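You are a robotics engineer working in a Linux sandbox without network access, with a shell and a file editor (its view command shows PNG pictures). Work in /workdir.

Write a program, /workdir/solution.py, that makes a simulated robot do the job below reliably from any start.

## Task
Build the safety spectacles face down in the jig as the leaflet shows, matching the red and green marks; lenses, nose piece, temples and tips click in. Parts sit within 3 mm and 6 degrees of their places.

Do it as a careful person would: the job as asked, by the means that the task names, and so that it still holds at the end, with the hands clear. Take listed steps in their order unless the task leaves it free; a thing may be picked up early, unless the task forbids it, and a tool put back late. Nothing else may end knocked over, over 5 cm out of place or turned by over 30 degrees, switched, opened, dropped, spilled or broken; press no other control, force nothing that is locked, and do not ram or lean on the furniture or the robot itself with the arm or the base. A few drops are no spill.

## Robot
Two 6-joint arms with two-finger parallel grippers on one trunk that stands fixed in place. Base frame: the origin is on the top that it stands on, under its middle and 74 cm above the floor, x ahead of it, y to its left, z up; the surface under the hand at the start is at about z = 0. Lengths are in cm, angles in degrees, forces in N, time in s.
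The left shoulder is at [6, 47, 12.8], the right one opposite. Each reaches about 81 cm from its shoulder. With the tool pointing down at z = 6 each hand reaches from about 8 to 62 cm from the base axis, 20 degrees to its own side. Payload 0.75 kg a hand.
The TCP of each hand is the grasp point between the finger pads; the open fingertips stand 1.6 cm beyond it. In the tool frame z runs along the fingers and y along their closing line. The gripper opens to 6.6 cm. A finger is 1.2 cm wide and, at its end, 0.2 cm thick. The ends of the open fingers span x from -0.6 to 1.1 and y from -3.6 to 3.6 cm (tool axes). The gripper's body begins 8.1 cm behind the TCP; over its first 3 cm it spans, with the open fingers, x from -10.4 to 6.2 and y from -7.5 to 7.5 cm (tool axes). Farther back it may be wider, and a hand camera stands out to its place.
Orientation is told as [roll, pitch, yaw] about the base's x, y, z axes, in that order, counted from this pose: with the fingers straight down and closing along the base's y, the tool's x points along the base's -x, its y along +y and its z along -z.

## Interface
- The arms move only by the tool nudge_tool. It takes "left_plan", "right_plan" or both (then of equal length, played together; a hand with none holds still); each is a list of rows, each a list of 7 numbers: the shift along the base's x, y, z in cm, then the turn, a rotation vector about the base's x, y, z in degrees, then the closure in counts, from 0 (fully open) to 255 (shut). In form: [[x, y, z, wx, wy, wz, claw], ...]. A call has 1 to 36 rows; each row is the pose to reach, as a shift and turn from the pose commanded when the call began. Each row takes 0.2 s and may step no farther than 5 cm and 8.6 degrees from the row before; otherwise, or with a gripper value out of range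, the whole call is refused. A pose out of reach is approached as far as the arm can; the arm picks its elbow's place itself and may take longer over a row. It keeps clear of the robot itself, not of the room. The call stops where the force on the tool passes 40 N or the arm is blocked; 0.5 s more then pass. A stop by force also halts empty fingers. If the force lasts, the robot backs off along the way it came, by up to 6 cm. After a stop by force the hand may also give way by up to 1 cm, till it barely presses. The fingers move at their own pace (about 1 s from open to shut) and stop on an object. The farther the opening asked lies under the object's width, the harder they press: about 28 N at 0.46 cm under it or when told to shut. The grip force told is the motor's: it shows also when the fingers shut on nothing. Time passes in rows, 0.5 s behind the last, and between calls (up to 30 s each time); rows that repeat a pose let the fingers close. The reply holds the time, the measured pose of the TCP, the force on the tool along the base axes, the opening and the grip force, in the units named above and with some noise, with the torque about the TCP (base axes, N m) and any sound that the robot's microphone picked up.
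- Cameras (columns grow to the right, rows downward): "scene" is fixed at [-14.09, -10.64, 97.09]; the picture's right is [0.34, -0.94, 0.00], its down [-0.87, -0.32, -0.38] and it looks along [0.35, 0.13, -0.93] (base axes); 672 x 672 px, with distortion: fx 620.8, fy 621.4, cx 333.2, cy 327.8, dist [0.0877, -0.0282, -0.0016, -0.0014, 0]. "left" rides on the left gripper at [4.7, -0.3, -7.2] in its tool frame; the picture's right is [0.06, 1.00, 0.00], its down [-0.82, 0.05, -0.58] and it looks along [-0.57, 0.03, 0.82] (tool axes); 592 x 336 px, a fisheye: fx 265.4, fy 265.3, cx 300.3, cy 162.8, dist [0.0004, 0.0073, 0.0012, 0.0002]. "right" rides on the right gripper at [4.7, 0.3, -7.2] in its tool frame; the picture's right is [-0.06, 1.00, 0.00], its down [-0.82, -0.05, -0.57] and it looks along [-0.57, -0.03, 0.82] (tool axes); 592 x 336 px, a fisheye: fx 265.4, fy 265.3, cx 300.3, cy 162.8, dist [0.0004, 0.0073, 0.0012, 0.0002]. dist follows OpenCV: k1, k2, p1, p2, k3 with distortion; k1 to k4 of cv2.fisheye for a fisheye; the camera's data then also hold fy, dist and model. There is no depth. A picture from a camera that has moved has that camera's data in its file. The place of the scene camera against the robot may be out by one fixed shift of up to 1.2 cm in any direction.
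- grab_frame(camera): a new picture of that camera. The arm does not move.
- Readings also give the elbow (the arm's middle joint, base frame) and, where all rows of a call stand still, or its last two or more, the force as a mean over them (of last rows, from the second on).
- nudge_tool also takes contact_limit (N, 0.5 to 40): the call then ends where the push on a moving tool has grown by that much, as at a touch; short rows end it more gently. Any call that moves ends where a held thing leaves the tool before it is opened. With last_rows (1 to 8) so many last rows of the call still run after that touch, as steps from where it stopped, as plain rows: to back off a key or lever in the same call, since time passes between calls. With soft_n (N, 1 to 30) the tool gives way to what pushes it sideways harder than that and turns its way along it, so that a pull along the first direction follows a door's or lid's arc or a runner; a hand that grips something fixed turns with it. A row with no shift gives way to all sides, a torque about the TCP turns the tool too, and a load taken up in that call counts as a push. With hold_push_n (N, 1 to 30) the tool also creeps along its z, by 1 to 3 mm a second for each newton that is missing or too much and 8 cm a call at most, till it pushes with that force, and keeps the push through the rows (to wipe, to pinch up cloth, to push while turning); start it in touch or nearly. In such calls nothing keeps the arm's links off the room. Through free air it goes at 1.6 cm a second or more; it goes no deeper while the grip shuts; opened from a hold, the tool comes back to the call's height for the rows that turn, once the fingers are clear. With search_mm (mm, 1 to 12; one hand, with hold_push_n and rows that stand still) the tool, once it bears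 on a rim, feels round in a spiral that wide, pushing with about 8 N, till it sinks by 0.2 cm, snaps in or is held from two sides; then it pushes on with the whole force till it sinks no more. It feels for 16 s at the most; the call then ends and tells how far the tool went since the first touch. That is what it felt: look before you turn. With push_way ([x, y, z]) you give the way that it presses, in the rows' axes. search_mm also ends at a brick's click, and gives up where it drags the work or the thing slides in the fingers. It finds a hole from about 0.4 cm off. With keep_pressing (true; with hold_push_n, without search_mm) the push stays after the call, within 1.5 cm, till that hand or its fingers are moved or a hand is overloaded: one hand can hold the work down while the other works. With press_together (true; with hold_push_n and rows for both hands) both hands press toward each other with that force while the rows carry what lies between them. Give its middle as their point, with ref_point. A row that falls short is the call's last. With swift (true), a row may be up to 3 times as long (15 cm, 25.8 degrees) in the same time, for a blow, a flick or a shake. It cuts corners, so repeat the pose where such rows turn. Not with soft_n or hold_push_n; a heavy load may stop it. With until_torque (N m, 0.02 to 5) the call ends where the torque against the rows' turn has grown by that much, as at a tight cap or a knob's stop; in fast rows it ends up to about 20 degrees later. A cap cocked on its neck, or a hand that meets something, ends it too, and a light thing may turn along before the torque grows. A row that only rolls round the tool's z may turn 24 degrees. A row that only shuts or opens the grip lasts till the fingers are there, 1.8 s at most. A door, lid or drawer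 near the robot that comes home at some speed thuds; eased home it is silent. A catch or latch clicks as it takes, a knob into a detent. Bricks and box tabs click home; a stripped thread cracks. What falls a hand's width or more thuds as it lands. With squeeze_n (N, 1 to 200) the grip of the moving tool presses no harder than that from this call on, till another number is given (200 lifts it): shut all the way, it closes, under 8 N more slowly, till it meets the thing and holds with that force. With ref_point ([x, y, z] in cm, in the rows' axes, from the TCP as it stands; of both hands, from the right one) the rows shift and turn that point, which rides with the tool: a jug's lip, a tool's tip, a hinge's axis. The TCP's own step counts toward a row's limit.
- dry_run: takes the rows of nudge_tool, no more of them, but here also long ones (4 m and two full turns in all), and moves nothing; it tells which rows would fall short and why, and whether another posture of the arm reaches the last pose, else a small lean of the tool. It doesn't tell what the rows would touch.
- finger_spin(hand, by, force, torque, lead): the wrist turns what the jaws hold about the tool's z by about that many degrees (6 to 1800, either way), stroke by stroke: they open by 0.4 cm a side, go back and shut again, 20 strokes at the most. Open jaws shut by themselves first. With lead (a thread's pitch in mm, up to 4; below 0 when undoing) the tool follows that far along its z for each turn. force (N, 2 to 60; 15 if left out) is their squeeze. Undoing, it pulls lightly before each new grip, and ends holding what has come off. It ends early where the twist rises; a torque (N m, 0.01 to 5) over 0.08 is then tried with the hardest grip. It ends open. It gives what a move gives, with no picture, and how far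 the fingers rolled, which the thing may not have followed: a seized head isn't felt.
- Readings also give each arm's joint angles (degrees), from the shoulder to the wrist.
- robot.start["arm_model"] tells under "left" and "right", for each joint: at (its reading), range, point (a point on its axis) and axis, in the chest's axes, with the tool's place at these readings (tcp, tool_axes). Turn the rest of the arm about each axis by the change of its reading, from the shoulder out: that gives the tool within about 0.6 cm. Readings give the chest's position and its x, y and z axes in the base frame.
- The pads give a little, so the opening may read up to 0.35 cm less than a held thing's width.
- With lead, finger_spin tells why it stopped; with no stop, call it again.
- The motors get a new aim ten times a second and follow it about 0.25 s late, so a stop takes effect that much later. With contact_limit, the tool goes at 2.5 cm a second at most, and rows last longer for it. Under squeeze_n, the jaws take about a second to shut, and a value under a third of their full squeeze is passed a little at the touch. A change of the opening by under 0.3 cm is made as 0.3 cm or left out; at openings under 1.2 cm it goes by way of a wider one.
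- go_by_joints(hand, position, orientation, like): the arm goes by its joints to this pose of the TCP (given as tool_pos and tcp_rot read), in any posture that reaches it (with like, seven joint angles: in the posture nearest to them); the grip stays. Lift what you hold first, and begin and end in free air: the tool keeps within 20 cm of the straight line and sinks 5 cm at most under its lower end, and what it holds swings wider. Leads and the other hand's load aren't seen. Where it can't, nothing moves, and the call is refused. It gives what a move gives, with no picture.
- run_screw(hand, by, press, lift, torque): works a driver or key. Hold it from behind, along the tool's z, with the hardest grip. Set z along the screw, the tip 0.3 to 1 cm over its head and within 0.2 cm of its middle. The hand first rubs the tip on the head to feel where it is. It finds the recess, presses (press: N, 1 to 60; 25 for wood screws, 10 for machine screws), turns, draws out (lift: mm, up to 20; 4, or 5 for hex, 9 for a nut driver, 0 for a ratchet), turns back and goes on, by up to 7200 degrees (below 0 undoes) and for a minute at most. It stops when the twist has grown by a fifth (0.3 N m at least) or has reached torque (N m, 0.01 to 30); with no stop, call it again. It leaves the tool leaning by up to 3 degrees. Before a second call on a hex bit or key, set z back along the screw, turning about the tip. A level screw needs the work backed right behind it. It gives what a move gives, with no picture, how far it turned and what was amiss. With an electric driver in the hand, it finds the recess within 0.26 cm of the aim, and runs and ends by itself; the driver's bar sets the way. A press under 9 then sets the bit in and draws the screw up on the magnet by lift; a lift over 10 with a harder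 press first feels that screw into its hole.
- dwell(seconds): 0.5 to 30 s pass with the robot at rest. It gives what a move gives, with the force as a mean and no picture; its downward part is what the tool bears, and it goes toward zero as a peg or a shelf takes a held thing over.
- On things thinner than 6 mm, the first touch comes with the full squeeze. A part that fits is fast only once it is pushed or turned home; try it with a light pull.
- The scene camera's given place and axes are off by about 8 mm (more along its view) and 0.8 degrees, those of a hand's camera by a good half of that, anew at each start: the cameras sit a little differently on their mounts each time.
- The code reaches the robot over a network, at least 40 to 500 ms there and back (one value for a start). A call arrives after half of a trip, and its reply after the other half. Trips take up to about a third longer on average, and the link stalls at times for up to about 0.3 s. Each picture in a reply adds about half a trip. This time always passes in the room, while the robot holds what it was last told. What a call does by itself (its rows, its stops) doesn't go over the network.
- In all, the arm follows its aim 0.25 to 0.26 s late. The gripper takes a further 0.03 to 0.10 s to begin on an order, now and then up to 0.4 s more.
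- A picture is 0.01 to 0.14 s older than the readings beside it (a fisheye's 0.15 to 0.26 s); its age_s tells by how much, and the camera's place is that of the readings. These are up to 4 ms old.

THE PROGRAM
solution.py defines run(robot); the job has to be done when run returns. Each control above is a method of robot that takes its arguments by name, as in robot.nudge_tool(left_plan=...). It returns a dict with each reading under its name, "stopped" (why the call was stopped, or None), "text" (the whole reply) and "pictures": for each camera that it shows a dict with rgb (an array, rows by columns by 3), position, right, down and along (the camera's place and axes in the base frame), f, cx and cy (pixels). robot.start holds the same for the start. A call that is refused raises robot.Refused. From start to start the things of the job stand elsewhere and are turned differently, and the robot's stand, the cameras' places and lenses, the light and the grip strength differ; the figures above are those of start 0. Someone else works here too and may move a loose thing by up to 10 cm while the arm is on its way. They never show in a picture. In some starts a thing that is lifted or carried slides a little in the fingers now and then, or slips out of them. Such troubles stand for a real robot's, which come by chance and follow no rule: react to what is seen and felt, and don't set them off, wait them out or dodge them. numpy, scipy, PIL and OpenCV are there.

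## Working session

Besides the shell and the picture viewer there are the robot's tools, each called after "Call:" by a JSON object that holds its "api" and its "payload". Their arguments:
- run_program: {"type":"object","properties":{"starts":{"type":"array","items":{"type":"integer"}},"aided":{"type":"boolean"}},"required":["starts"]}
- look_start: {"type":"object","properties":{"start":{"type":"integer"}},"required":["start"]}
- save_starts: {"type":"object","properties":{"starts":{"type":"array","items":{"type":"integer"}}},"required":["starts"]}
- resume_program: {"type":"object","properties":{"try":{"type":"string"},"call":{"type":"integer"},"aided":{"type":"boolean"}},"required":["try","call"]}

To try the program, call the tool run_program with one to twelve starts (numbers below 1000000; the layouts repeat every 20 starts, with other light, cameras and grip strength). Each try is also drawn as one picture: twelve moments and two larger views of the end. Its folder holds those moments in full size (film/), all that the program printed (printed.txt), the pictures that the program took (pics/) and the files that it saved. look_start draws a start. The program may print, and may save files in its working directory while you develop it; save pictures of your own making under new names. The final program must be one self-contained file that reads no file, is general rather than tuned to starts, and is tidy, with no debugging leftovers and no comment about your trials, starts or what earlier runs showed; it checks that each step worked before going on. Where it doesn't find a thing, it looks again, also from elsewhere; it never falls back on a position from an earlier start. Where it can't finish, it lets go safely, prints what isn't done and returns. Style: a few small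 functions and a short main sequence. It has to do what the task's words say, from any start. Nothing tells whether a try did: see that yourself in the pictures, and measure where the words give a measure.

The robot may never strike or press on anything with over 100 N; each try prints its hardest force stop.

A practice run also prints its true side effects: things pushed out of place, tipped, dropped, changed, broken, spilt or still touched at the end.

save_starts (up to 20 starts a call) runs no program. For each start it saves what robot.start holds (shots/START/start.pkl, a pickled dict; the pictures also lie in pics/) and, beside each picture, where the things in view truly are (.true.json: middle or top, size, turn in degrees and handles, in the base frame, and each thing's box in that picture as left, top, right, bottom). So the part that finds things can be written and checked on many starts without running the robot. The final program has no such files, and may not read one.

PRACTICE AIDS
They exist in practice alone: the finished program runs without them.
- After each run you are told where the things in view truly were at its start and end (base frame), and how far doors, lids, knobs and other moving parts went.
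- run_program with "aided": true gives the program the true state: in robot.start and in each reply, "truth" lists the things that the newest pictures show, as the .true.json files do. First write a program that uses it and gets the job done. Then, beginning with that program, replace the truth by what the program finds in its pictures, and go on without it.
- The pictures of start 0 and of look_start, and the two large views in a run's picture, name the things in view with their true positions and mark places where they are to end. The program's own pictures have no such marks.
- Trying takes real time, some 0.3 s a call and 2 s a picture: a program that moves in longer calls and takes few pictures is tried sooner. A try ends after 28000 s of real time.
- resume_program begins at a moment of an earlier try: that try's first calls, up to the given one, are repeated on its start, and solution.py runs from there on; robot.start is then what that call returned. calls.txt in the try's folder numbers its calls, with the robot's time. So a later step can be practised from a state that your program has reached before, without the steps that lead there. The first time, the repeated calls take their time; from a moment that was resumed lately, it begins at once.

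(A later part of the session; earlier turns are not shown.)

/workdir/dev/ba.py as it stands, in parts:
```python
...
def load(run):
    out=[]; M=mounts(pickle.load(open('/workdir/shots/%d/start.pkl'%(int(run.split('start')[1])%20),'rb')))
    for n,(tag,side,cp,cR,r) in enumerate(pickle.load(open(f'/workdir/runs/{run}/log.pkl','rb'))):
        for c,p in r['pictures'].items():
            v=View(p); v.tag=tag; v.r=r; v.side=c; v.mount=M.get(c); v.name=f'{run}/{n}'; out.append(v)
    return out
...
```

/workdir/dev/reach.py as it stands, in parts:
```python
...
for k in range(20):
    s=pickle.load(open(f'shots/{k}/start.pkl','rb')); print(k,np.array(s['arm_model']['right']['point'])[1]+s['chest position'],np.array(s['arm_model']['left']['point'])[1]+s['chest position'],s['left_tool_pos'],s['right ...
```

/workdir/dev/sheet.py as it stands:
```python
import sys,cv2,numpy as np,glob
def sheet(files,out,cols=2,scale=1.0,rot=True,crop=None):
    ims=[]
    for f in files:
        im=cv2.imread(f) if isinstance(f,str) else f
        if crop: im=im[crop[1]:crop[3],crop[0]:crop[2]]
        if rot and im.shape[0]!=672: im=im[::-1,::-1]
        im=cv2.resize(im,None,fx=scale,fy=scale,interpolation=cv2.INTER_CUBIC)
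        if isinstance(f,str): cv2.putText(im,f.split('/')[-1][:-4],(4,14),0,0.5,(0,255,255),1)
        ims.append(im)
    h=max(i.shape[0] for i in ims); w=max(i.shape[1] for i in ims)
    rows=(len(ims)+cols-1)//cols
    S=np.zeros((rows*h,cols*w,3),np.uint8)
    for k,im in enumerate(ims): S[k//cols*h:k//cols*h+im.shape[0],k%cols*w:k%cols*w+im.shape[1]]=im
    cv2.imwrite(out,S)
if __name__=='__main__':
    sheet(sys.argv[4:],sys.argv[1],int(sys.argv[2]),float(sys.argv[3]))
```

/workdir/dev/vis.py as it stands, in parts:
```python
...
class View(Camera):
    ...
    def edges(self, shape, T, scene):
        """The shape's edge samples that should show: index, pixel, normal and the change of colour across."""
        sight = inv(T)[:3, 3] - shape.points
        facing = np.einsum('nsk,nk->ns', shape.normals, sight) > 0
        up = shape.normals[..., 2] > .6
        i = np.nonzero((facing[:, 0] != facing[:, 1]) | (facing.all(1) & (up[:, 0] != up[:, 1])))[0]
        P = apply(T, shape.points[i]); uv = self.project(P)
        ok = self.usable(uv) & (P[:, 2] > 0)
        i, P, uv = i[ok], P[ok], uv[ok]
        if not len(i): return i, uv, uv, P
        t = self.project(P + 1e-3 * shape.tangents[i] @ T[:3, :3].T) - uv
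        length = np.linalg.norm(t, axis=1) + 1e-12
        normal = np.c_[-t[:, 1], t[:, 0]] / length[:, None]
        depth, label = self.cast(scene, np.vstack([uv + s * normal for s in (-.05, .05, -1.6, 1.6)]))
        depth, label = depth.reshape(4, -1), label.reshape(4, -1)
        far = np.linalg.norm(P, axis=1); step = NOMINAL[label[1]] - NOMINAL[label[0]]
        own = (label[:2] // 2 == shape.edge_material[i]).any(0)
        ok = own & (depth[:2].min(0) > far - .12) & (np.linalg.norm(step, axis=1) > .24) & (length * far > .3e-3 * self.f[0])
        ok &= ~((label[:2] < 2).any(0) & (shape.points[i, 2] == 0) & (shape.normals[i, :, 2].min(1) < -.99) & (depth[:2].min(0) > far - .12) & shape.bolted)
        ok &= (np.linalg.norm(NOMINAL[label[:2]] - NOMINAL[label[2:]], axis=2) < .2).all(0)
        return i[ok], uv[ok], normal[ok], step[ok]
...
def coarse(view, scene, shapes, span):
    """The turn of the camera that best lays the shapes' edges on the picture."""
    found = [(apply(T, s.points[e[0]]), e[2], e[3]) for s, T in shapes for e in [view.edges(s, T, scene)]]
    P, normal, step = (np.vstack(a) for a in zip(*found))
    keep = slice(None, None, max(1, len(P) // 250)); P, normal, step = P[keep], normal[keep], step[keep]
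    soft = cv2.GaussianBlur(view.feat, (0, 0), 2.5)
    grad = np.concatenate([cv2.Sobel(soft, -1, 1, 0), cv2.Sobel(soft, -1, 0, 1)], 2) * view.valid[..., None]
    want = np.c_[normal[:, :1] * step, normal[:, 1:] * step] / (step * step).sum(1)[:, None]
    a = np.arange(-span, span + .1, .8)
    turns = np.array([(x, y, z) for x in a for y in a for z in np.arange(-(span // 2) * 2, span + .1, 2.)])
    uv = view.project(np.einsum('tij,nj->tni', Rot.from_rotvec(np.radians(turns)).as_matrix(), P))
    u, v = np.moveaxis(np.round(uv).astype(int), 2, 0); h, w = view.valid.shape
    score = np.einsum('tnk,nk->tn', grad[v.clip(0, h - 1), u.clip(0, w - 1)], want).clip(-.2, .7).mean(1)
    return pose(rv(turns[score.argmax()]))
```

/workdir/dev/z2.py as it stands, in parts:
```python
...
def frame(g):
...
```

View /tmp/a.png

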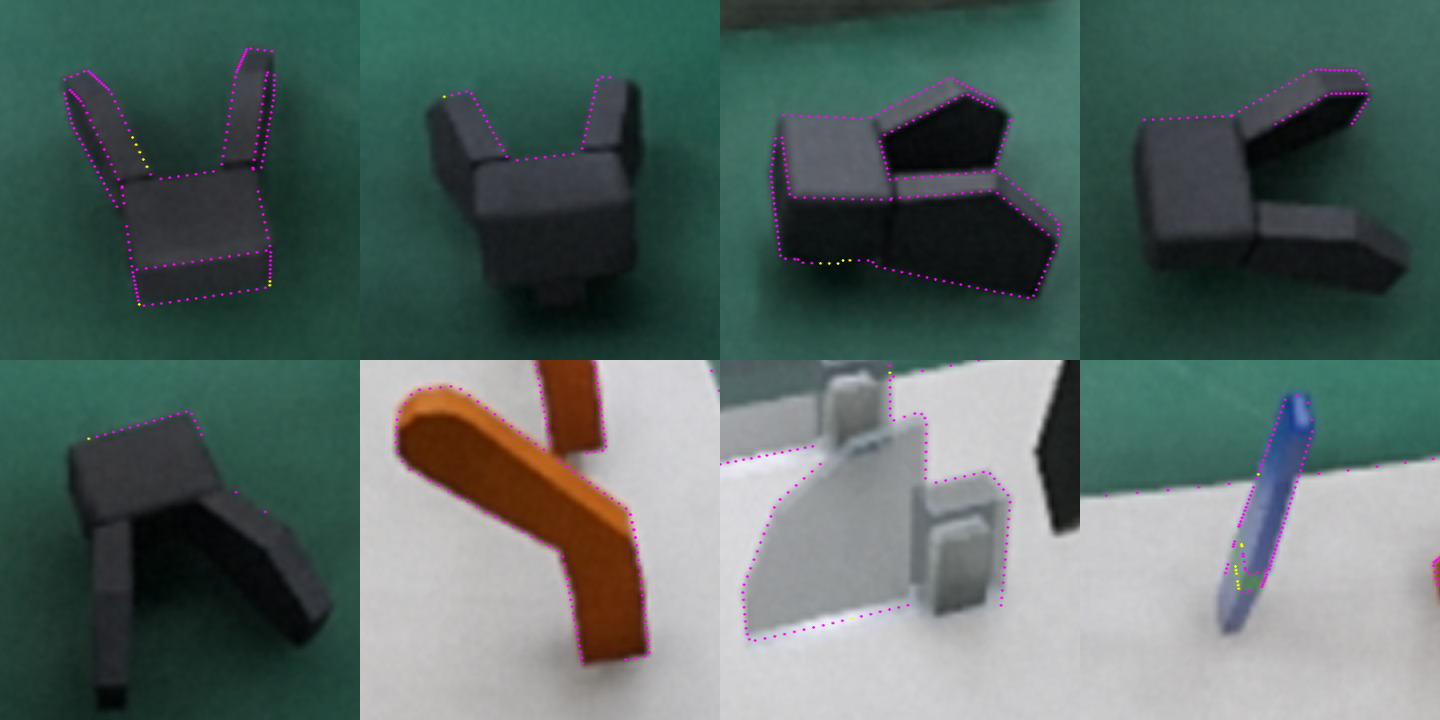

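```bash
mkdir -p /workdir/src; cd /workdir/src; cat > 1_math.py <<'EOF'
"""Builds the safety spectacles in the jig.

Solid models of the bench, the parts and the fingers are laid on the edges in the hand cameras' pictures.
One Kalman filter holds their poses together with the arms' joint offsets and the cameras' mounts, and the
hands are steered by it. Lengths are in cm; poses are 4x4 matrices in the base frame unless said otherwise.
"""
import cv2
import numpy as np
from scipy.linalg import expm
from scipy.spatial import ConvexHull
from scipy.spatial.transform import Rotation


# ---------------------------------------------------------------- poses

def pose(place=(0, 0, 0), turn=(0, 0, 0)):
    """A pose from a place and roll, pitch and yaw in degrees."""
    T = np.eye(4)
    T[:3, :3] = Rotation.from_euler('xyz', turn, degrees=True).as_matrix()
    T[:3, 3] = place
    return T


def pose_from_axes(place, axes):
    T = pose(place)
    T[:3, :3] = Rotation.from_matrix(np.transpose(axes)).as_matrix()
    return T


inv = np.linalg.inv
DOWN = pose(turn=(0, 180, 0))  # the tool's axes with the fingers straight down


def apply(T, points):
    return np.asarray(points, float) @ T[:3, :3].T + T[:3, 3]


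def screw(twist):
    """The motion along a twist (shift, turn in radians)."""
    x, y, z, a, b, c = twist
    return expm(np.array([[0, -c, b, x], [c, 0, -a, y], [-b, a, 0, z], [0, 0, 0, 0]]))


def adjoint(T):
    R = T[:3, :3]
    return np.block([[R, np.cross(T[:3, 3], R.T).T], [np.zeros((3, 3)), R]])


def gap(goal, T):
    """The shift and the rotation vector in degrees that take T to the goal."""
    return np.r_[goal[:3, 3] - T[:3, 3], Rotation.from_matrix(goal[:3, :3] @ T[:3, :3].T).as_rotvec(degrees=True)]


def norm(v):
    return np.linalg.norm(v, axis=-1)

EOF
cat > 2_shapes.py <<'EOF'

# ---------------------------------------------------------------- solid models

COLOURS = {  # what faces up, what faces sideways
    'table': ((75, 150, 128), (75, 150, 128)), 'white': ((222, 220, 215), (130, 130, 120)),
    'metal': ((215, 215, 228), (120, 125, 130)), 'pin': ((150, 150, 150), (130, 130, 128)),
    'red': ((215, 70, 70),) * 2, 'green': ((70, 165, 90),) * 2, 'blue': ((60, 85, 165), (45, 70, 150)),
    'amber': ((205, 135, 10),) * 2, 'orange': ((200, 95, 20), (185, 85, 15)), 'grey': ((62, 62, 68), (50, 50, 55)),
    'clear': ((160, 168, 168),) * 2, 'hole': ((35, 38, 50),) * 2, 'post': ((100, 100, 100),) * 2,
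    'finger': ((25, 25, 25),) * 2}
MATERIALS = list(COLOURS)
SIDES = {'red': 1, 'green': -1}


def features(rgb):
    """Brightness and two hues, all little touched by exposure."""
    g = np.log(np.asarray(rgb, np.float32) + 25)
    return np.stack([g @ np.float32([.3, .55, .15]), g[..., 0] - g[..., 1], g[..., 2] - g[..., 1]], -1)


LOOKS = features([c for pair in COLOURS.values() for c in pair])


class Shape:
    """Convex solids, each (material, corners, spacing of the samples on its edges; 0 if it only hides things)."""

    def __init__(self, solids):
        hulls = [ConvexHull(corners) for _, corners, _ in solids]
        faces = [h.equations[np.unique(h.equations.round(5), axis=0, return_index=True)[1]] for h in hulls]
        self.planes = np.tile([0., 0, 0, -1], (len(solids), max(map(len, faces)), 1))
        for planes, own in zip(self.planes, faces):
            planes[:len(own)] = own
        self.materials = np.array([MATERIALS.index(s[0]) for s in solids])
        self.centres = np.array([(h.min_bound + h.max_bound) / 2 for h in hulls])
        self.radii = np.array([norm(h.points - c).max() for h, c in zip(hulls, self.centres)])
        self.corners = np.vstack([h.points for h in hulls])
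        rows = np.array([[*row, material] for hull, solid, material in zip(hulls, solids, self.materials)
                         if solid[2] for row in self.samples(hull, solid[2])])
        self.points, self.spans, self.normals = rows[:, :3], rows[:, 3:6], rows[:, 6:12].reshape(-1, 2, 3)
        self.edge_materials = rows[:, 12].astype(int)

    @staticmethod
    def samples(hull, spacing):
        """Points along the edges, each with its piece of edge and the normals of the faces that meet there."""
        normals = hull.equations[:, :3]
        for i, triangle in enumerate(hull.simplices):
            for k, j in enumerate(hull.neighbors[i]):
                if j > i and normals[i] @ normals[j] < .9999:
                    a, b = hull.points[np.delete(triangle, k)]
                    n = max(1, round(norm(b - a) / spacing))
                    for m in range(n):
                        yield [*(a + (b - a) * (m + .5) / n), *((b - a) / n), *normals[i], *normals[j]]

    def cast(self, eye, rays, up):
        """For rays in the shape's frame: the distance to the first hit and the index of its looks."""
        centres = self.centres - eye
        along = rays @ centres.T
        ray, solid = np.nonzero(((centres ** 2).sum(1) - along ** 2 < self.radii ** 2) & (along > -self.radii))
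        normals = self.planes[solid, :, :3]
        slope = np.einsum('pfk,pk->pf', normals, rays[ray]) + 1e-15
        t = -(self.planes[..., :3] @ eye + self.planes[..., 3])[solid] / slope
        entries = np.where(slope < 0, t, -np.inf)
        face, entry = entries.argmax(1), entries.max(1)
        hit = np.nonzero((entry > 0) & (entry < np.where(slope > 0, t, np.inf).min(1)))[0]
        hit = hit[np.argsort(-entry[hit])]
        depth, label = np.full(len(rays), np.inf), np.zeros(len(rays), int)
        depth[ray[hit]] = entry[hit]
        label[ray[hit]] = 2 * self.materials[solid[hit]] + (normals[hit, face[hit]] @ up < .6)
        return depth, label


def box(xs, ys, zs, at=(0, 0)):
    return np.array([(x + at[0], y + at[1], z) for x in xs for y in ys for z in zs], float)


def slab(half_x, half_y, zs, at=(0, 0)):
    return box((-half_x, half_x), (-half_y, half_y), zs, at)


def prism(outline, zs):
    return np.array([(x, y, z) for x, y in outline for z in zs])


def plate(profile, half_y):
    return np.array([(x, y, z) for x, z in profile for y in (-half_y, half_y)])


def outline(radii, at=(0, 0), side=1):
    angles = np.linspace(0, 2 * np.pi, len(radii), endpoint=False)
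    return np.c_[radii * np.cos(angles), side * np.sin(angles) * radii] + at


def disc(radius, zs, at):
    return prism(outline(np.full(14, radius), at), zs)


LENS_RADII = np.array([1.95, 2.06, 2.33, 2.62, 2.63, 2.54, 2.62, 2.59, 2.3, 2.02,
                       1.94, 2., 2.05, 2.05, 2.07, 2.2, 2.56, 2.57, 2.32, 2.06])
RIM_Y, SOCKET_X, SOCKET_Y, BRIDGE_X = 3.7, 1., 7.21, .95


def bench_shape():
    """The jig with the two trays beside it, about the middle of the jig's foot."""
    solids = [('metal', slab(4.96, 11, (-.01, .79)), .7), ('white', slab(3.77, 9.43, (.79, 3.01)), .5),
              ('white', slab(8.99, 9.5, (-.01, 1.4), (1, 25.02)), .7), ('white', slab(8, 10, (-.01, 1.43), (0, -25.02)), .7),
              ('hole', slab(.3, .3, (1.3, 1.432), (-3, -30.02)), .15)]
    for colour, side in SIDES.items():
        solids += [(colour, disc(.56, (2.9, 3.02), (-2.59, 8.52 * side)), .3),
                   ('post', disc(1., (1.4, 2.6), (6, 25.02 + 5 * side)), 0)]
        for x, y in ((2.69, 5), (-2.67, 5), (1.02, 8.17)):
            pin = np.vstack([disc(.295, (3, 3.49), (x, y * side)), disc(.2, (3.62,), (x, y * side))])
            solids.append(('pin', pin, .2))
    return Shape(solids)


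def frame_shape():
    solids = [('blue', slab(.63, .9, (0, .59), (BRIDGE_X, 0)), .15), ('hole', slab(.3, .3, (.3, .592), (BRIDGE_X, 0)), .1)]
    for colour, side in SIDES.items():
        socket = (SOCKET_X, SOCKET_Y * side)
        solids += [('blue', slab(.78, .595, (0, 1.095), socket), .15), ('hole', slab(.37, .2, (.5, 1.097), socket), .1),
                   (colour, disc(.19, (1.09, 1.105), (1.58, SOCKET_Y * side)), .1),
                   ('blue', slab(.68, .2, (0, .5), (SOCKET_X, 6.5 * side)), 0)]
        outer, wall, ledge = (outline(LENS_RADII + more, (0, RIM_Y * side), side) for more in (.45, .1, -.15))
        for k in range(len(outer)):
            solids += [('blue', prism([outer[k - 1], outer[k], wall[k - 1], wall[k]], (0, .55)), .3),
                       ('blue', prism([ledge[k - 1], ledge[k], wall[k - 1], wall[k]], (0, .22)), .3)]
    return Shape(solids)


def lens_shape(colour):
    side = SIDES[colour]
    return Shape([('amber', prism(outline(LENS_RADII, side=side), (.05, .44)), .3),
                  (colour, disc(.41, (.3, .45), (.2, .63 * side)), .2)])


def nose_shape():
    """About the middle of the block's underside, with the peg below it."""
    prong = plate([(0, -.05), (0, .9), (-1.09, 1.33), (-1.92, .81), (-1.85, -.07)], .18)
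    prong = apply(pose((-.54, .57, 0), (0, 0, -19)), prong)
    return Shape([('grey', slab(.57, .76, (0, .9)), .1), ('grey', slab(.26, .26, (-.52, 0)), .1),
                  ('grey', prong, .1), ('grey', prong * [1, -1, 1], .1)])


def temple_shape(colour):
    return Shape([('blue', slab(.33, .17, (0, .8)), .1), ('blue', slab(.44, .195, (.8, 4.43)), .2),
                  (colour, slab(.44, .195, (4.43, 5.63)), .15),
                  ('blue', np.vstack([slab(.44, .195, (5.63,)), slab(.24, .135, (11.17,))]), .2)])


def shield_shape():
    wing = [(-.63, .33), (-.63, 3.62), (-1.58, 3.51), (-2.8, 2.6), (-3.39, 1.19), (-3.39, .33)]
    return Shape([('clear', slab(.63, .39, (0, 2.16)), .15), ('clear', plate(wing, .12), .15)])


def tip_shape():
    bend = [(-.505, 2.59), (.505, 2.59), (-1.45, 5.24), (-1.99, 5.26), (-2.28, 4.9), (-2.25, 4.56)]
    return Shape([('orange', slab(.505, .305, (0, 2.59)), .15), ('orange', plate(bend, .305), .15)])


def finger_shape(side):
    """In the tool frame, with the gripper shut."""
    end, waist = box((-.18, .83), (-.01, .11), (1.7,)), box((-1.7, 1.68), (.42, 1.92), (-2.5,))
    waist[:, 0] += (waist[:, 0] > 0) * (waist[:, 1] < 1) * .4
    root = box((-3, 3.2), (.5, 3.2), (-4.6, -6.5))
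    return Shape([('finger', np.vstack([end, waist]) * [1, side, 1], .25), ('finger', np.vstack([waist, root]) * [1, side, 1], 0)])

EOF
cat > 3_view.py <<'EOF'

# ---------------------------------------------------------------- pictures

class View:
    """One picture with its lens model; T is the camera's pose as the robot tells it."""

    def __init__(self, picture):
        self.f = np.array([picture['f'], picture.get('fy', picture['f'])], float)
        self.centre = np.array([picture['cx'], picture['cy']], float)
        self.dist = np.array(picture.get('dist', np.zeros(5)), float)
        self.fisheye = picture.get('model') == 'fisheye'
        self.T = pose_from_axes(picture['position'], [picture['right'], picture['down'], picture['along']])
        self.rgb = cv2.GaussianBlur(np.asarray(picture['rgb'], np.float32), (0, 0), .6)
        self.size = np.array(self.rgb.shape[1::-1])

    def stretch(self, r):
        """How far out in the picture a ray lies, against how far out it would without distortion."""
        k = self.dist
        return np.polyval([*k[3::-1], 1] if self.fisheye else [k[4], k[1], k[0], 1], np.minimum(r, 1.5) ** 2)

    def project(self, points):
        """The pixels of points in the camera's frame."""
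        r, z = norm(points[..., :2]) + 1e-12, points[..., 2]
        out = np.arctan2(r, z) if self.fisheye else r / np.maximum(z, 1e-3)
        return points[..., :2] * (out * self.stretch(out) / r)[..., None] * self.f + self.centre

    def rays(self, pixels):
        flat = (pixels - self.centre) / self.f
        seen = out = norm(flat) + 1e-12
        for _ in range(6):
            out = seen / self.stretch(out)
        angle = out if self.fisheye else np.arctan(out)
        return np.c_[flat * (np.sin(angle) / seen)[:, None], np.cos(angle)]

    def shows(self, pixels):
        inside = ((pixels > 4) & (pixels < self.size - 5)).all(-1)
        return inside & (norm(pixels - self.centre) < 285) if self.fisheye else inside

    def cast(self, scene, eye, pixels):
        """Depth and looks of what the scene, a list of (shape, pose), shows at these pixels."""
        rays = self.rays(pixels) @ eye[:3, :3].T
        depth, label = np.full(len(rays), np.inf), np.zeros(len(rays), int)
        for shape, T in scene:
            own_depth, own_label = shape.cast(apply(inv(T), eye[:3, 3]), rays @ T[:3, :3], T[2, :3])
            label = np.where(own_depth < depth, own_label, label)
            depth = np.minimum(depth, own_depth)
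        return depth, label

    def edges(self, shape, T, scene, eye):
        """The samples on the shape's edges that should show: point, normal in the picture, change of looks, weight."""
        facing = np.einsum('nsk,nk->ns', shape.normals, apply(inv(T), eye[:3, 3]) - shape.points) > 0
        up = shape.normals @ T[2, :3] > .6
        i = np.nonzero((facing[:, 0] != facing[:, 1]) | (facing.all(1) & (up[:, 0] != up[:, 1])))[0]
        to_camera = inv(eye) @ T
        i = i[self.shows(self.project(apply(to_camera, shape.points[i])))]
        points, spans = apply(to_camera, shape.points[i]), shape.spans[i] @ to_camera[:3, :3].T
        pixels = self.project(points)
        along = self.project(points + spans / 2) - self.project(points - spans / 2)
        length = norm(along) + 1e-12
        across = along[:, ::-1] * [-1, 1] / length[:, None]
        probes = np.vstack([pixels + s * across for s in (-.05, .05, -1.6, 1.6)])
        depth, label = (a.reshape(4, -1) for a in self.cast(scene, eye, probes))
        change = LOOKS[label[1]] - LOOKS[label[0]]
        own = label // 2 == shape.edge_materials[i]
        good = own[:2].any(0) & (depth[:2].min(0) > norm(points) - .12) & (norm(change) > .24)
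        good &= (norm(LOOKS[label[:2]] - LOOKS[label[2:]]) < .2).all(0)
        good &= (own | (label // 2 != MATERIALS.index('finger'))).all(0)
        good &= ~((shape.points[i, 2] == -.01) & (shape.spans[i, 2] == 0))  # a foot's edge lies in its own shadow
        return shape.points[i][good], across[good], change[good], np.minimum(length[good] / 5, 1)

    def locate(self, pixels, across, change, reach):
        """How far along each normal the picture shows that change of looks, and how clearly (0 to 1)."""
        offsets = np.arange(-2 * round(reach) - 2, 2 * round(reach) + 3) / 2
        profile = 0
        for aside in (-.8, 0, .8):
            at = (pixels + aside * across[:, ::-1] * [1, -1])[:, None] + offsets[:, None] * across[:, None]
            profile = profile + cv2.remap(self.rgb, at.astype(np.float32), None, cv2.INTER_LINEAR,
                                          borderMode=cv2.BORDER_REPLICATE) / 3
        looks, offsets, n = features(profile), offsets[1:-1], np.arange(len(pixels))
        match = np.einsum('nsk,nk->ns', looks[:, 2:] - looks[:, :-2], change) / (change ** 2).sum(1)[:, None]
        peak = (match[:, 1:-1] >= match[:, :-2]) & (match[:, 1:-1] > match[:, 2:])
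        score = peak * np.minimum(match[:, 1:-1], .3) * np.exp(-.5 * (offsets[1:-1] / (reach + .5)) ** 2)
        k = score.argmax(1) + 1
        clear = (score.max(1) > 0) * (match[n, k] > .07) * np.minimum(match[n, k] / .2, 1)
        slope = profile[:, 2:] - profile[:, :-2]
        steepness = np.einsum('nsk,nk->ns', slope, slope[n, k])
        near = np.clip(k[:, None] + np.arange(-2, 3), 1, len(offsets) - 2)
        k = near[n, steepness[n[:, None], near].argmax(1)]
        before, middle, after = (steepness[n, k + d] for d in (-1, 0, 1))
        return offsets[k] + np.clip((before - after) / np.minimum(before - 2 * middle + after, -1e-9) / 4, -.5, .5), clear

    def contrast(self, pixels, across, change, blur):
        """For each set of pixels, how well the blurred picture shows the changes of looks there (1: fully)."""
        looks = cv2.GaussianBlur(features(self.rgb), (0, 0), blur)
        ahead, behind = (cv2.remap(looks, (pixels + s * blur * across).astype(np.float32), None, cv2.INTER_NEAREST)
                         for s in (1, -1))
        match = np.einsum('tnk,nk->tn', ahead - behind, change) / (change ** 2).sum(1) / .68
        return (match.clip(-.3, 1) * self.shows(pixels)).mean(1)

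EOF
cat > 4_world.py <<'EOF'

# ---------------------------------------------------------------- where things are

class Body:
    """Something with a pose T; its error is a twist in the base frame, held at `slot` in the world's state."""

    def __init__(self, world, name, T, shape=None):
        self.name, self.T, self.shape = name, T, shape
        self.slot = slice(len(world.cov), len(world.cov) + 6)
        self.base = None  # what it rides on
        self.match = None  # the share of its edges that the last picture bore out
        world.cov = np.pad(world.cov, (0, 6))
        world.bodies.append(self)

    def correct(self, twist):
        self.T = screw(twist) @ self.T

    def solids(self):
        return [(self.shape, self.T)] if self.shape else []


class World:
    def __init__(self):
        self.bodies, self.cov = [], np.zeros((0, 0))
        self.random = np.random.default_rng(0)

    def riders(self, body):
        """The body and all that moves with it."""
        return [body] + [r for b in self.bodies if b.base is body for r in self.riders(b)]

    def add(self, name, base, offset, shape=None):
        body = Body(self, name, base.T @ offset, shape)
        body.base = base
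        self.cov[body.slot] = self.cov[base.slot]
        self.cov[:, body.slot] = self.cov[:, base.slot]
        return body

    def loosen(self, body, shift, turn, about=None):
        """Admits that the body may have moved by about so much (cm, degrees) in the frame `about`, or its own."""
        spread = np.r_[np.broadcast_to(shift, 3), np.radians(np.broadcast_to(turn, 3))]
        effect = np.zeros((len(self.cov), 6))
        for rider in self.riders(body):
            effect[rider.slot] = adjoint(body.T if about is None else about) * spread
        self.cov += effect @ effect.T

    def move(self, body, step, cause=None, effect=None):
        """Moves the body and its riders; `effect` tells how the error of `cause` shows in that step."""
        change = np.eye(len(self.cov))
        for rider in self.riders(body):
            rider.T = step @ rider.T
            change[rider.slot, rider.slot] = adjoint(step)
            if cause:
                change[rider.slot, cause.slot] = effect
        self.cov = change @ self.cov @ change.T

    def scene(self):
        return [solid for body in self.bodies for solid in body.solids()]

    def sight(self, view, camera, body):
        """The body's visible edge samples, with how they move in the picture with the state; None if too few."""
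        parts = [(apply(T, edges[0]), *edges[1:]) for shape, T in body.solids()
                 for edges in [view.edges(shape, T, self.scene(), camera.T)]]
        if sum(len(p[0]) for p in parts) < 8:
            return None
        points, across, change, weight = map(np.concatenate, zip(*parts))
        to_camera = inv(camera.T)
        pixels = view.project(apply(to_camera, points))
        pull = np.array([((view.project(apply(to_camera, points + d)) - pixels) * across).sum(1)
                         for d in np.eye(3) * 1e-4]).T * 1e4
        slope = np.zeros((len(points), len(self.cov)))
        slope[:, body.slot] = np.c_[pull, np.cross(points, pull)]
        slope[:, camera.slot] -= slope[:, body.slot]
        return points, pixels, across, change, weight, slope

    def spread(self, slope):
        """How many pixels the less certain samples may be off."""
        return np.percentile(np.einsum('ni,ni->n', slope @ self.cov, slope), 80) ** .5

    def posterior(self, slope, weight):
        return np.linalg.solve(np.eye(len(self.cov)) + self.cov @ (slope.T * weight) @ slope, self.cov)

    def correct(self, errors):
        for body in self.bodies:
            body.correct(errors[body.slot])

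    def search(self, view, camera, body):
        """Draws poses for a body whose place in the picture is too uncertain to follow its edges, and keeps the best."""
        points, pixels, across, change, weight, slope = self.sight(view, camera, body)
        few = self.random.permutation(len(points))[:150]
        pick = np.eye(len(self.cov))[body.slot] - np.eye(len(self.cov))[camera.slot]
        prior = pick @ self.cov @ pick.T
        middle, blur = points.mean(0), np.clip(self.spread(slope) / 4, 2, 8)
        twists = self.random.multivariate_normal(np.zeros(6), prior * 1.5, 4000, check_valid='ignore')
        for _ in range(4):
            turns = Rotation.from_rotvec(twists[:, 3:]).as_matrix()
            moved = (points[few] - middle) @ turns.transpose(0, 2, 1) + (
                middle + twists[:, :3] + np.cross(twists[:, 3:], middle))[:, None]
            score = view.contrast(view.project(apply(inv(camera.T), moved)), across[few], change[few], blur)
            best = twists[np.argsort(-score)[:25]]
            scatter = .3 * np.cov(best.T) + prior * (blur / self.spread(slope) / 2) ** 2
            twists = np.repeat(best, 40, 0) + self.random.multivariate_normal(np.zeros(6), scatter, 1000, check_valid='ignore')
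            blur = max(2, blur * .65)
        self.correct(self.cov @ pick.T @ np.linalg.solve(prior + 1e-12 * np.eye(6), best[0]))
        self.cov = self.posterior(slope, np.full(len(points), 1.5 / len(points)))

    def fit(self, view, camera, bodies):
        """Corrects all poses by how the edges of these bodies lie in the picture."""
        for body in bodies:
            body.match = None
        for body in bodies:
            sight = self.sight(view, camera, body)
            if sight and self.spread(sight[-1]) > 5:
                self.search(view, camera, body)
        total, reach = np.zeros(len(self.cov)), {}
        for narrowing in (1, .6, .3, 0):
            rows = []
            for body in bodies:
                if sight := self.sight(view, camera, body):
                    _, pixels, across, change, weight, slope = sight
                    wide = max(2, narrowing * reach.setdefault(body, np.clip(2 + 2.5 * self.spread(slope), 3, 12)))
                    miss, clear = view.locate(pixels, across, change, wide)
                    body.match = np.average((abs(miss) < 1) & (clear > 0), weights=weight)
                    rows.append((slope, miss, weight * clear, np.full(len(miss), wide / 4)))
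            if not rows:
                return
            slope, miss, weight, scale = map(np.concatenate, zip(*rows))
            step = np.zeros(len(total))
            for softening in (3, 1.5, 1):
                trust = weight / (1 + ((miss - slope @ step) / scale / softening) ** 2)
                cov = self.posterior(slope, trust)
                step = cov @ (slope.T * trust) @ (miss + slope @ total) - total
            self.correct(step)
            total += step
        self.cov = (cov + cov.T) / 2

EOF
cat > 5_arm.py <<'EOF'

# ---------------------------------------------------------------- arms

JOINTS = [0, 1, 3, 4, 5, 6]
SLACK = np.array([.12, .9, .3, .25, .25, .25])  # degrees that a joint lets its aim run ahead before it follows
PAD = np.array([.33, 0, 1.7])  # the middle of the fingertips' ends in the tool frame
FULL_WIDTH = 6.6


class JointOffsets(Body):
    """True less told joint angles, in radians."""

    def __init__(self, world, name):
        super().__init__(world, name, None)
        self.angles = np.zeros(6)

    def correct(self, errors):
        self.angles = self.angles + errors


class Hand(Body):
    """An arm with its gripper and camera; T is the tool's true pose."""

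    def __init__(self, robot, world, side):
        start, model = robot.start, robot.start['arm_model'][side]
        self.robot, self.world, self.side = robot, world, side
        self.rest = np.radians(model['at'])[JOINTS]
        axes, points = np.array(model['axis'])[JOINTS], np.array(model['point'])[JOINTS] + start['chest position']
        axes /= norm(axes)[:, None]
        self.screws, self.shoulder = np.c_[np.cross(points, axes), axes], points[1]
        self.fingers = {s: finger_shape(s) for s in (1, -1)}
        self.lag, self.claw, self.sounds = np.zeros(6), 0, ''
        self.read(start)
        self.offsets = JointOffsets(world, side + ' joints')
        super().__init__(world, side + ' hand', self.told)
        effect = np.zeros((len(world.cov), 6))
        effect[self.offsets.slot], effect[self.slot] = np.eye(6), self.chain(self.angles)[1]
        effect *= np.radians([.8, .8, 1, 2.5, 2, 2.5])
        world.cov += effect @ effect.T
        world.loosen(self, .1, .2)
        self.told_mount = inv(self.told) @ View(start['pictures'][side]).T
        self.camera = world.add(side + ' camera', self, self.told_mount)
        world.loosen(self.camera, .35, .45)

    def solids(self):
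        return [(shape, self.T @ pose((0, s * self.width / 2, 0))) for s, shape in self.fingers.items()]

    def chain(self, angles):
        """The motion of the tool from the rest posture, and the joints' twists (columns)."""
        motion, twists = np.eye(4), []
        for twist, angle in zip(self.screws, angles - self.rest):
            twists.append(adjoint(motion) @ twist)
            motion = motion @ screw(twist * angle)
        return motion, np.transpose(twists)

    def jacobian(self):
        """Shift and turn of the tool, in cm and degrees, for a degree of each joint."""
        twists = adjoint(pose(-self.told[:3, 3])) @ self.chain(self.angles)[1]
        return np.vstack([np.radians(twists[:3]), twists[3:]])

    def read(self, reply):
        self.told = pose(reply[self.side + '_tool_pos'], reply[self.side + '_tcp_rot']) @ DOWN
        self.angles = np.radians(reply[self.side + '_joint angles'])[JOINTS]
        self.width = reply[self.side + '_grip_width']
        self.force = np.array(reply[self.side + '_contact_force'])

    def follow(self, told, angles):
        """Carries the hand, and what rides on it, from that earlier reading to the present one."""
        ends = []
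        for T, q in ((told, angles), (self.told, self.angles)):
            motion, twists = self.chain(q + self.offsets.angles)
            ends.append((motion @ inv(self.chain(q)[0]) @ T, twists))
        step = ends[1][0] @ inv(ends[0][0])
        self.world.move(self, step, self.offsets, ends[1][1] - adjoint(step) @ ends[0][1])
        way = gap(self.told, told)
        far = min(1, norm(way[:3]) / 15 + norm(way[3:]) / 45) ** .5
        self.world.loosen(self, .012 + .08 * far, .05 + .15 * far)

    def look(self):
        view = View(self.robot.grab_frame(camera=self.side)['pictures'][self.side])
        before, self.told = self.told, view.T @ inv(self.told_mount)
        self.follow(before, self.angles)
        things = [b for b in self.world.bodies if b.shape]
        self.world.fit(view, self.camera, [self] * (self.claw == 0) + things)
        return view

    def play(self, rows, **options):
        """Runs rows of shift and turn from the present aim, and notes how far each joint now lags behind it."""
        told, angles, lag = self.told, self.angles, self.jacobian() @ self.lag
        plan = [[*map(float, row), self.claw] for row in rows]
        reply = self.robot.nudge_tool(**{self.side + '_plan': plan}, **options)
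        self.read(reply)
        self.follow(told, angles)
        lag += np.array(rows[-1]) - gap(self.told, told)
        self.lag = np.clip(np.linalg.lstsq(self.jacobian(), lag, rcond=1e-3)[0], -SLACK, SLACK)
        self.reply = reply
        return reply

    def shift(self, way, pace=3., **options):
        """Moves the aim by a shift and a turn, at `pace` cm a row."""
        way = np.r_[way, np.zeros(6 - len(way))]
        rows = int(max(norm(way[:3]) / pace, norm(way[3:]) / 6)) + 1
        return self.play([way * k / rows for k in range(1, min(rows, 35) + 1)] + [way * min(1, 35 / rows)], **options)

    def grip(self, width, **options):
        """Opens or shuts the fingers to that width."""
        self.claw = int(np.clip(255 * (1 - width / FULL_WIDTH), 0, 255))
        return self.play([np.zeros(6)] * 3, **options)

    def step(self, way, **options):
        """Moves by a shift and a turn, taking up the slack of the joints that have to turn back."""
        jacobian = self.jacobian()
        turns = np.linalg.lstsq(jacobian, way, rcond=1e-3)[0]
        wanted = SLACK * np.clip(turns / (.08 + .05 * SLACK), -1, 1)
        extra = np.where((wanted - self.lag) * turns > 0, wanted - self.lag, 0)
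        return self.shift(way + jacobian @ extra * (norm(way[:3]) < 6), **options)

    def go(self, goal, within=.4, point=PAD, tries=10):
        """Brings the tool to a pose, till the given point of it lies within that of its place (per axis)."""
        for _ in range(tries):
            way, miss = gap(goal, self.T), apply(goal, point) - apply(self.T, point)
            if (abs(miss) < within).all() and norm(way[3:]) < 1 + 4 * np.min(within):
                return True
            self.step(way)
        return False

EOF
cat > ../dev/dbg.py <<'EOF'

import pickle as _pk, time as _tm
np.set_printoptions(precision=2, suppress=True, linewidth=200)
SNAPS = []
def world_state(w): return dict(cov=w.cov.copy(), bodies={b.name: (None if b.T is None else b.T.copy(), getattr(b, 'base', None) and b.base.name, getattr(b, 'angles', None), getattr(b, 'width', None), b.match, b.shape is not None) for b in w.bodies})
_fit = World.fit
_vinit = View.__init__
def vinit(s, p): _vinit(s, p); s.pic = p
View.__init__ = vinit
def fit(w, view, camera, bodies):
    before = world_state(w); t = _tm.process_time(); _fit(w, view, camera, bodies)
    pic = dict(view.pic); pic['rgb'] = cv2.imencode('.png', np.asarray(pic['rgb'], np.uint8))[1]
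    SNAPS.append((pic, camera.name, [b.name for b in bodies], before, world_state(w)))
    print('  look', len(SNAPS) - 1, camera.name[:5], '%.1fs' % (_tm.process_time() - t), ' '.join('%s:%.2f' % (''.join(x[:3] for x in b.name.split()), b.match) for b in bodies if b.match is not None))
World.fit = fit
def dump(robot): _pk.dump(({k: v for k, v in robot.start.items()}, SNAPS), open('snaps.pkl', 'wb'))
def rel(a, b):
    T = inv(a.T if hasattr(a, 'T') and not isinstance(a, np.ndarray) else a) @ (b if isinstance(b, np.ndarray) else b.T)
    return np.r_[T[:3, 3], Rotation.from_matrix(T[:3, :3]).as_euler('xyz', degrees=True)]
EOF
cat > ../dev/off.py <<'EOF'
import glob,sys,pickle,os
sys.path.insert(0,'/workdir/dev')
for f in sorted(glob.glob('/workdir/src/*.py')): exec(compile(open(f).read(),f,'exec'))
exec(open('/workdir/dev/dbg.py').read())
from sheet import sheet
class Fake:
    def __init__(s,start): s.start=start
def overlay(w,view,camera,s=2,bodies=None):
    im=cv2.resize(np.ascontiguousarray(np.asarray(view.pic['rgb'])[...,::-1]),None,fx=s,fy=s,interpolation=cv2.INTER_CUBIC)
    for b in bodies or w.bodies:
        g=b.solids() and w.sight(view,camera,b)
        if not g: continue
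        miss,clear=view.locate(g[1],g[2],g[3],2)
        for p,m,c in zip(g[1],miss,clear): cv2.circle(im,tuple(np.round(((p+.5)*s-.5)*16).astype(int).tolist()),13,(255,0,255) if c>0 and abs(m)<1 else (0,255,255),-1,cv2.LINE_AA,4)
    return im
def restore(w,st):
    D={b.name:b for b in w.bodies}; w.cov=st['cov'].copy()
    for n,(T,base,ang,width,match,known) in st['bodies'].items():
        b=D[n]; b.T=None if T is None else T.copy(); b.base=D.get(base); b.match=match
        if ang is not None: b.angles=ang
        if width is not None: b.width=width
    return D
def snaps(run):
    start,S=pickle.load(open(f'/workdir/runs/{run}/snaps.pkl','rb'))
    for s in S: s[0]['rgb']=cv2.imdecode(s[0]['rgb'],1)
    return start,S
def shot(k): return pickle.load(open(f'/workdir/shots/{k}/start.pkl','rb'))
def truth(k):
    import json; D={}
    for f in glob.glob(f'/workdir/shots/{k}/pics/*.true.json'):
        for t in json.load(open(f))['things']: D.setdefault(t['name'],t)
    return D
EOF
cat > 6_setup.py <<'EOF'

# ---------------------------------------------------------------- finding things

class Cell:
    """The robot's two hands, the bench and the parts."""

    def __init__(self, robot):
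        self.robot, self.world = robot, World()
        world = self.world
        self.hands = {side: Hand(robot, world, side) for side in ('left', 'right')}
        self.overhead = Body(world, 'scene camera', View(robot.start['pictures']['scene']).T)
        world.loosen(self.overhead, .7, .6)
        self.bench = Body(world, 'bench', pose((26, 0, 0)), bench_shape())
        world.loosen(self.bench, (6, 9, .1), (.05, .05, 1))
        self.parts = {}
        self.expect('frame', frame_shape(), (-3.5, 25.02, 2.4), (.1, .1, .02), (.3, .3, 1))
        for colour, side in SIDES.items():
            self.expect(colour + ' lens', lens_shape(colour), (6, 25.02 + 5 * side, 2.6), (1, 1, .2), (10, 10, 6))
            self.expect(colour + ' temple', temple_shape(colour), (4.97, -20.02 + 2.5 * side, .6), .03, (.5, 1, 1))
            self.expect(colour + ' shield', shield_shape(), (-2.5, -20.02 + 2.5 * side, 1.43), .02, (.5, .5, 2))
            self.expect(colour + ' tip', tip_shape(), (5.03, -30.02 - 2.5 * side, 1.43), .03, (1, 3, 2))

    def expect(self, name, shape, place, shift, turn):
        self.parts[name] = self.world.add(name, self.bench, pose(place), shape)
        self.world.loosen(self.parts[name], shift, turn)

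EOF
cd ..; cat > dev/o1.py <<'EOF'
exec(open('/workdir/dev/off.py').read())
ims=[]
for k in range(20):
    s=shot(k); c=Cell(Fake(s)); w=c.world; t=truth(k)
    v=View(s['pictures']['scene']); w.fit(v,c.overhead,[c.bench])
    tr=np.array(t['frame front']['centre'][:2])+[3.5,-25] if 'frame front' in t else 0
    a=c.bench.T[:2,3]-tr
    for h in c.hands.values():
        v=View(s['pictures'][h.side]); w.fit(v,h.camera,[h,c.bench])
        if k in (0,5,7): ims.append(overlay(w,v,h.camera,1.5,[h,c.bench]))
    print(k,a,c.bench.T[:2,3]-tr,rel(np.eye(4),c.bench)[2:])
sheet(ims,'/tmp/a.png',2,1.)
EOF
time python dev/o1.py 2>&1 | paste - - - - | cut -c1-230
```

```text
  look 0 scene 0.9s ben:0.97	  look 1 left  1.4s lefhan:0.99 ben:1.00	  look 2 right 1.0s righan:0.95 ben:0.97	0 [ 0.08 -1.54] [ 0.03 -0.28] [-0.02  0.01  0.    0.19]
  look 3 scene 1.2s ben:0.90	  look 4 left  1.1s lefhan:1.00 ben:0.99	  look 5 right 1.7s righan:1.00 ben:0.98	1 [-1.51  0.06] [0.03 0.28] [ 0.01 -0.01 -0.    0.44]
  look 6 scene 1.0s ben:0.88	  look 7 left  1.2s lefhan:0.97 ben:0.99	  look 8 right 1.1s righan:1.00 ben:0.97	2 [-2.08  0.32] [-0.75  0.06] [-0.01 -0.    0.   -0.01]
  look 9 scene 1.0s ben:0.87	  look 10 left  1.5s lefhan:0.97 ben:0.99	  look 11 right 2.3s righan:1.00 ben:0.98	3 [1.13 0.08] [-0.16 -0.12] [-0.02  0.   -0.   -0.32]
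  look 12 scene 1.0s ben:0.99	  look 13 left  1.2s lefhan:0.95 ben:1.00	  look 14 right 1.2s righan:1.00 ben:0.98	4 [ 0.54 -0.33] [ 0.12 -0.27] [-0.03  0.   -0.   -0.31]
  look 15 scene 0.7s ben:0.99	  look 16 left  0.3s lefhan:0.94	  look 17 right 0.6s righan:1.00 ben:1.00	5 [0.39 0.03] [0.11 0.3 ] [-0.03  0.   -0.01 -0.19]
  look 18 scene 0.8s ben:0.98	  look 19 left  1.3s lefhan:0.96 ben:1.00	  look 20 right 1.5s righan:1.00 ben:0.98	6 [-0.03  0.51] [0.17 0.42] [ 0.01  0.   -0.   -0.18]
  look 21 scene 0.7s ben:0.97	  look 22 left  1.7s lefhan:0.96 ben:0.99	  look 23 right 1.1s righan:0.97 ben:0.96	7 [ 0.2 -1.4] [ 0.02 -0.02] [-0.05  0.   -0.    0.07]
  look 24 scene 0.8s ben:0.95	  look 25 left  1.4s lefhan:0.98 ben:0.99	  look 26 right 0.9s righan:0.96 ben:1.00	8 [-0.96 -0.63] [-0.55 -0.02] [-0.    0.   -0.   -0.11]
  look 27 scene 1.4s ben:0.90	  look 28 left  1.2s lefhan:0.98 ben:0.99	  look 29 right 1.8s righan:0.99 ben:0.98	9 [0.12 0.85] [ 0.83 -0.19] [ 0.01 -0.   -0.01 -0.04]
  look 30 scene 1.2s ben:0.86	  look 31 left  1.2s lefhan:0.98 ben:0.99	  look 32 right 1.5s righan:1.00 ben:0.98	10 [-0.84  0.57] [-0.34 -0.11] [-0.04  0.   -0.   -0.83]
  look 33 scene 1.8s ben:0.89	  look 34 left  1.3s lefhan:0.95 ben:0.98	  look 35 right 1.3s righan:1.00 ben:0.98	11 [-0.53  0.73] [0.05 0.21] [-0.04  0.01 -0.01 -0.83]
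  look 36 scene 0.8s ben:0.97	  look 37 left  0.7s lefhan:0.98 ben:1.00	  look 38 right 1.3s righan:1.00 ben:0.98	12 [ 0.06 -0.57] [ 0.27 -0.2 ] [-0.02 -0.01 -0.01 -0.42]
  look 39 scene 0.8s ben:0.88	  look 40 left  0.7s lefhan:1.00 ben:1.00	  look 41 right 1.0s righan:1.00 ben:0.99	13 [-2.02  0.14] [-0.44 -0.19] [ 0.01  0.   -0.01  0.18]
  look 42 scene 1.6s ben:0.90	  look 43 left  0.9s lefhan:0.97 ben:1.00	  look 44 right 0.3s righan:1.00	14 [ 0.22 -1.25] [-0.44 -0.69] [-0.02  0.   -0.    0.13]
  look 45 scene 1.3s ben:0.82	  look 46 left  1.1s lefhan:0.97 ben:0.99	  look 47 right 1.9s righan:1.00 ben:0.97	15 [-0.91  0.57] [-0.51  0.1 ] [-0.02 -0.01  0.    0.07]
  look 48 scene 1.2s ben:0.99	  look 49 left  1.3s lefhan:1.00 ben:0.99	  look 50 right 1.2s righan:1.00 ben:0.98	16 [1.36 0.11] [-0.07 -0.45] [-0.06 -0.   -0.01  0.08]
  look 51 scene 0.6s ben:0.86	  look 52 left  1.2s lefhan:0.99 ben:0.99	  look 53 right 1.7s righan:1.00 ben:0.98	17 [-0.83 -0.58] [ 0.15 -0.16] [-0.01 -0.   -0.01  0.62]
  look 54 scene 1.0s ben:0.88	  look 55 left  0.9s lefhan:0.99 ben:1.00	  look 56 right 1.2s righan:0.99 ben:0.99	18 [0.08 0.32] [-0.45 -0.34] [-0.06 -0.01 -0.01  0.1 ]
  look 57 scene 1.6s ben:0.87	  look 58 left  1.6s lefhan:0.96 ben:0.99	  look 59 right 0.8s righan:1.00 ben:0.98	19 [-0.57 -0.22] [-0.53 -0.56] [ 0.01  0.   -0.   -0.07]
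real	0m45.323s
user	1m15.393s
sys	0m1.934s
```

```bash
cd /workdir; cat > dev/x0.py <<'EOF'

def hold(point, turn): return pose(point, turn) @ DOWN @ pose(-PAD)
def up(T, h): return pose((0, 0, h)) @ T
def carry(hand, part, goal): return goal @ inv(part.T) @ hand.T
def say(tag, h, *a):
    r = h.reply; print(tag, 't', r['time_s'], 'w', h.width, 'F', h.force, r['stopped'] or '', r.get('sound', ''), *a)
def setup(robot):
    c = Cell(robot); w = c.world; s = robot.start
    w.fit(View(s['pictures']['scene']), c.overhead, [c.bench])
    for h in c.hands.values(): w.fit(View(s['pictures'][h.side]), h.camera, [h, c.bench])
    return c
def pick(c, h, part, grip, width, hover=(5, 1.5)):
    w = c.world
    for k, z in enumerate(hover):
        h.go(up(part.T @ grip, z), .5)
        h.look()
        if k == 0: h.grip(width + 1.5)
    ok = h.go(part.T @ grip, .1, tries=20); say('at grip', h, ok, rel(part.T @ grip, h)); h.look()
    h.grip(0); h.play([np.zeros(6)] * 2); part.base = h
    w.loosen(part, (.03, .08, .03), (1.5, 1, 1.5), h.T @ pose(PAD)); h.look(); say('shut', h, rel(part.T @ grip, h), rel(c.bench, part))
def save(c):
    import pickle; dump(c.robot)
    pickle.dump((world_state(c.world), {s: (h.told, h.angles, h.lag, h.claw, h.width, h.told_mount, h.rest, h.screws, h.shoulder) for s, h in c.hands.items()}), open('state.pkl', 'wb'))
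def frame_in(c):
    w = c.world; L, R = c.hands['left'], c.hands['right']; B = c.bench; F = c.parts['frame']
    R.go(B.T @ hold((-2, -27, 20), (0, -20, 0)), 1.5); R.look()
    L.go(B.T @ hold((-2, 25, 17), (0, -10, -45)), 1.5); L.look()
    grip = hold((BRIDGE_X, 0, .17), (0, -12, -90))
    pick(c, L, F, grip, 1.26)
    L.go(up(L.T, 5), 1); L.look(); say('lifted', L, rel(F.T @ grip, L))
    seat = lambda z: B.T @ pose((0, 0, 3.01 + z))
    for z, tol in ((4, .6), (1.2, .2), (.9, (.05, .05, .2))):
        ok = L.go(carry(L, F, seat(z)), tol, tries=20); L.look(); say('over', L, ok, rel(seat(0), F))
    for k in range(5):
        L.step(gap(carry(L, F, seat(max(rel(seat(0), F)[2] - .35, -.2))), L.T)); say('down', L, rel(seat(0), F))
    print(L.reply['text']); print({k: v for k, v in L.reply.items() if k not in ('text', 'truth', 'pictures')})
    L.look(); say('seated', L, rel(seat(0), F))
    L.grip(2.6); F.base = B; w.loosen(F, .05, .5); L.go(up(L.T, 4), 1); L.grip(6.6); L.look(); say('left', L, rel(seat(0), F))
    L.go(B.T @ hold((-2, 20, 17), (0, -10, -45)), 1.5)
EOF
cat > dev/x1.py <<'EOF'
def run(robot):
    c = setup(robot)
    try:
        frame_in(c)
        w = c.world; L, R = c.hands['left'], c.hands['right']; B = c.bench; F = c.parts['frame']; P = c.parts['green temple']
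        R.go(B.T @ hold((1, -7, 17), (0, -30, 0)), 1); R.go(B.T @ hold((1, -7.2, 8), (0, -30, 0)), 1); R.look(); print(rel(B, F))
        R.go(B.T @ hold((0, -10, 17), (0, -30, 0)), 1)
        grip = hold((.35, 0, 3.6), (0, -35, 0))
        R.go(B.T @ hold((0, -22.5, 17), (0, -35, 0)), 1); R.grip(3.5)
        R.go(pose((-4, 0, 4)) @ P.T @ grip, .5); R.look()
        pick(c, R, P, grip, .4, (2.5, 1))
        for z in (.8, 1, 3): R.step(np.r_[0, 0, z, 0, 0, 0]); say('lift', R, rel(B, P))
        R.look(); say('lifted', R, rel(P.T @ grip, R))
        R.go(carry(R, P, B.T @ pose((1, -20, 8))), 1); R.go(carry(R, P, B.T @ pose((1, -7.2, 8))), 1); R.look()
        # the other camera looks at its end
        L.go(B.T @ hold((1, -3.5, 8.5), (0, -45, -90)), 1); L.look(); print(rel(P.T @ grip, R))
        seat = lambda z: F.T @ pose((SOCKET_X, -SOCKET_Y, 1.095 + z))
        for z, tol in ((1.2, .2), (.3, (.04, .04, .15))):
            ok = R.go(carry(R, P, seat(z)), tol, apply(inv(R.T) @ P.T, (0, 0, 0)), tries=30); R.look(); say('over', R, ok, rel(seat(0), P)); L.look(); say('over', R, ok, rel(seat(0), P))
    finally: save(c)
EOF
cat > dev/mk.sh <<'EOF'
cd /workdir; cat src/*.py dev/dbg.py "$@" > solution.py; python -c "import ast;ast.parse(open('solution.py').read())"
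EOF
sh dev/mk.sh dev/x0.py dev/x1.py
```

```text
(no output)
```

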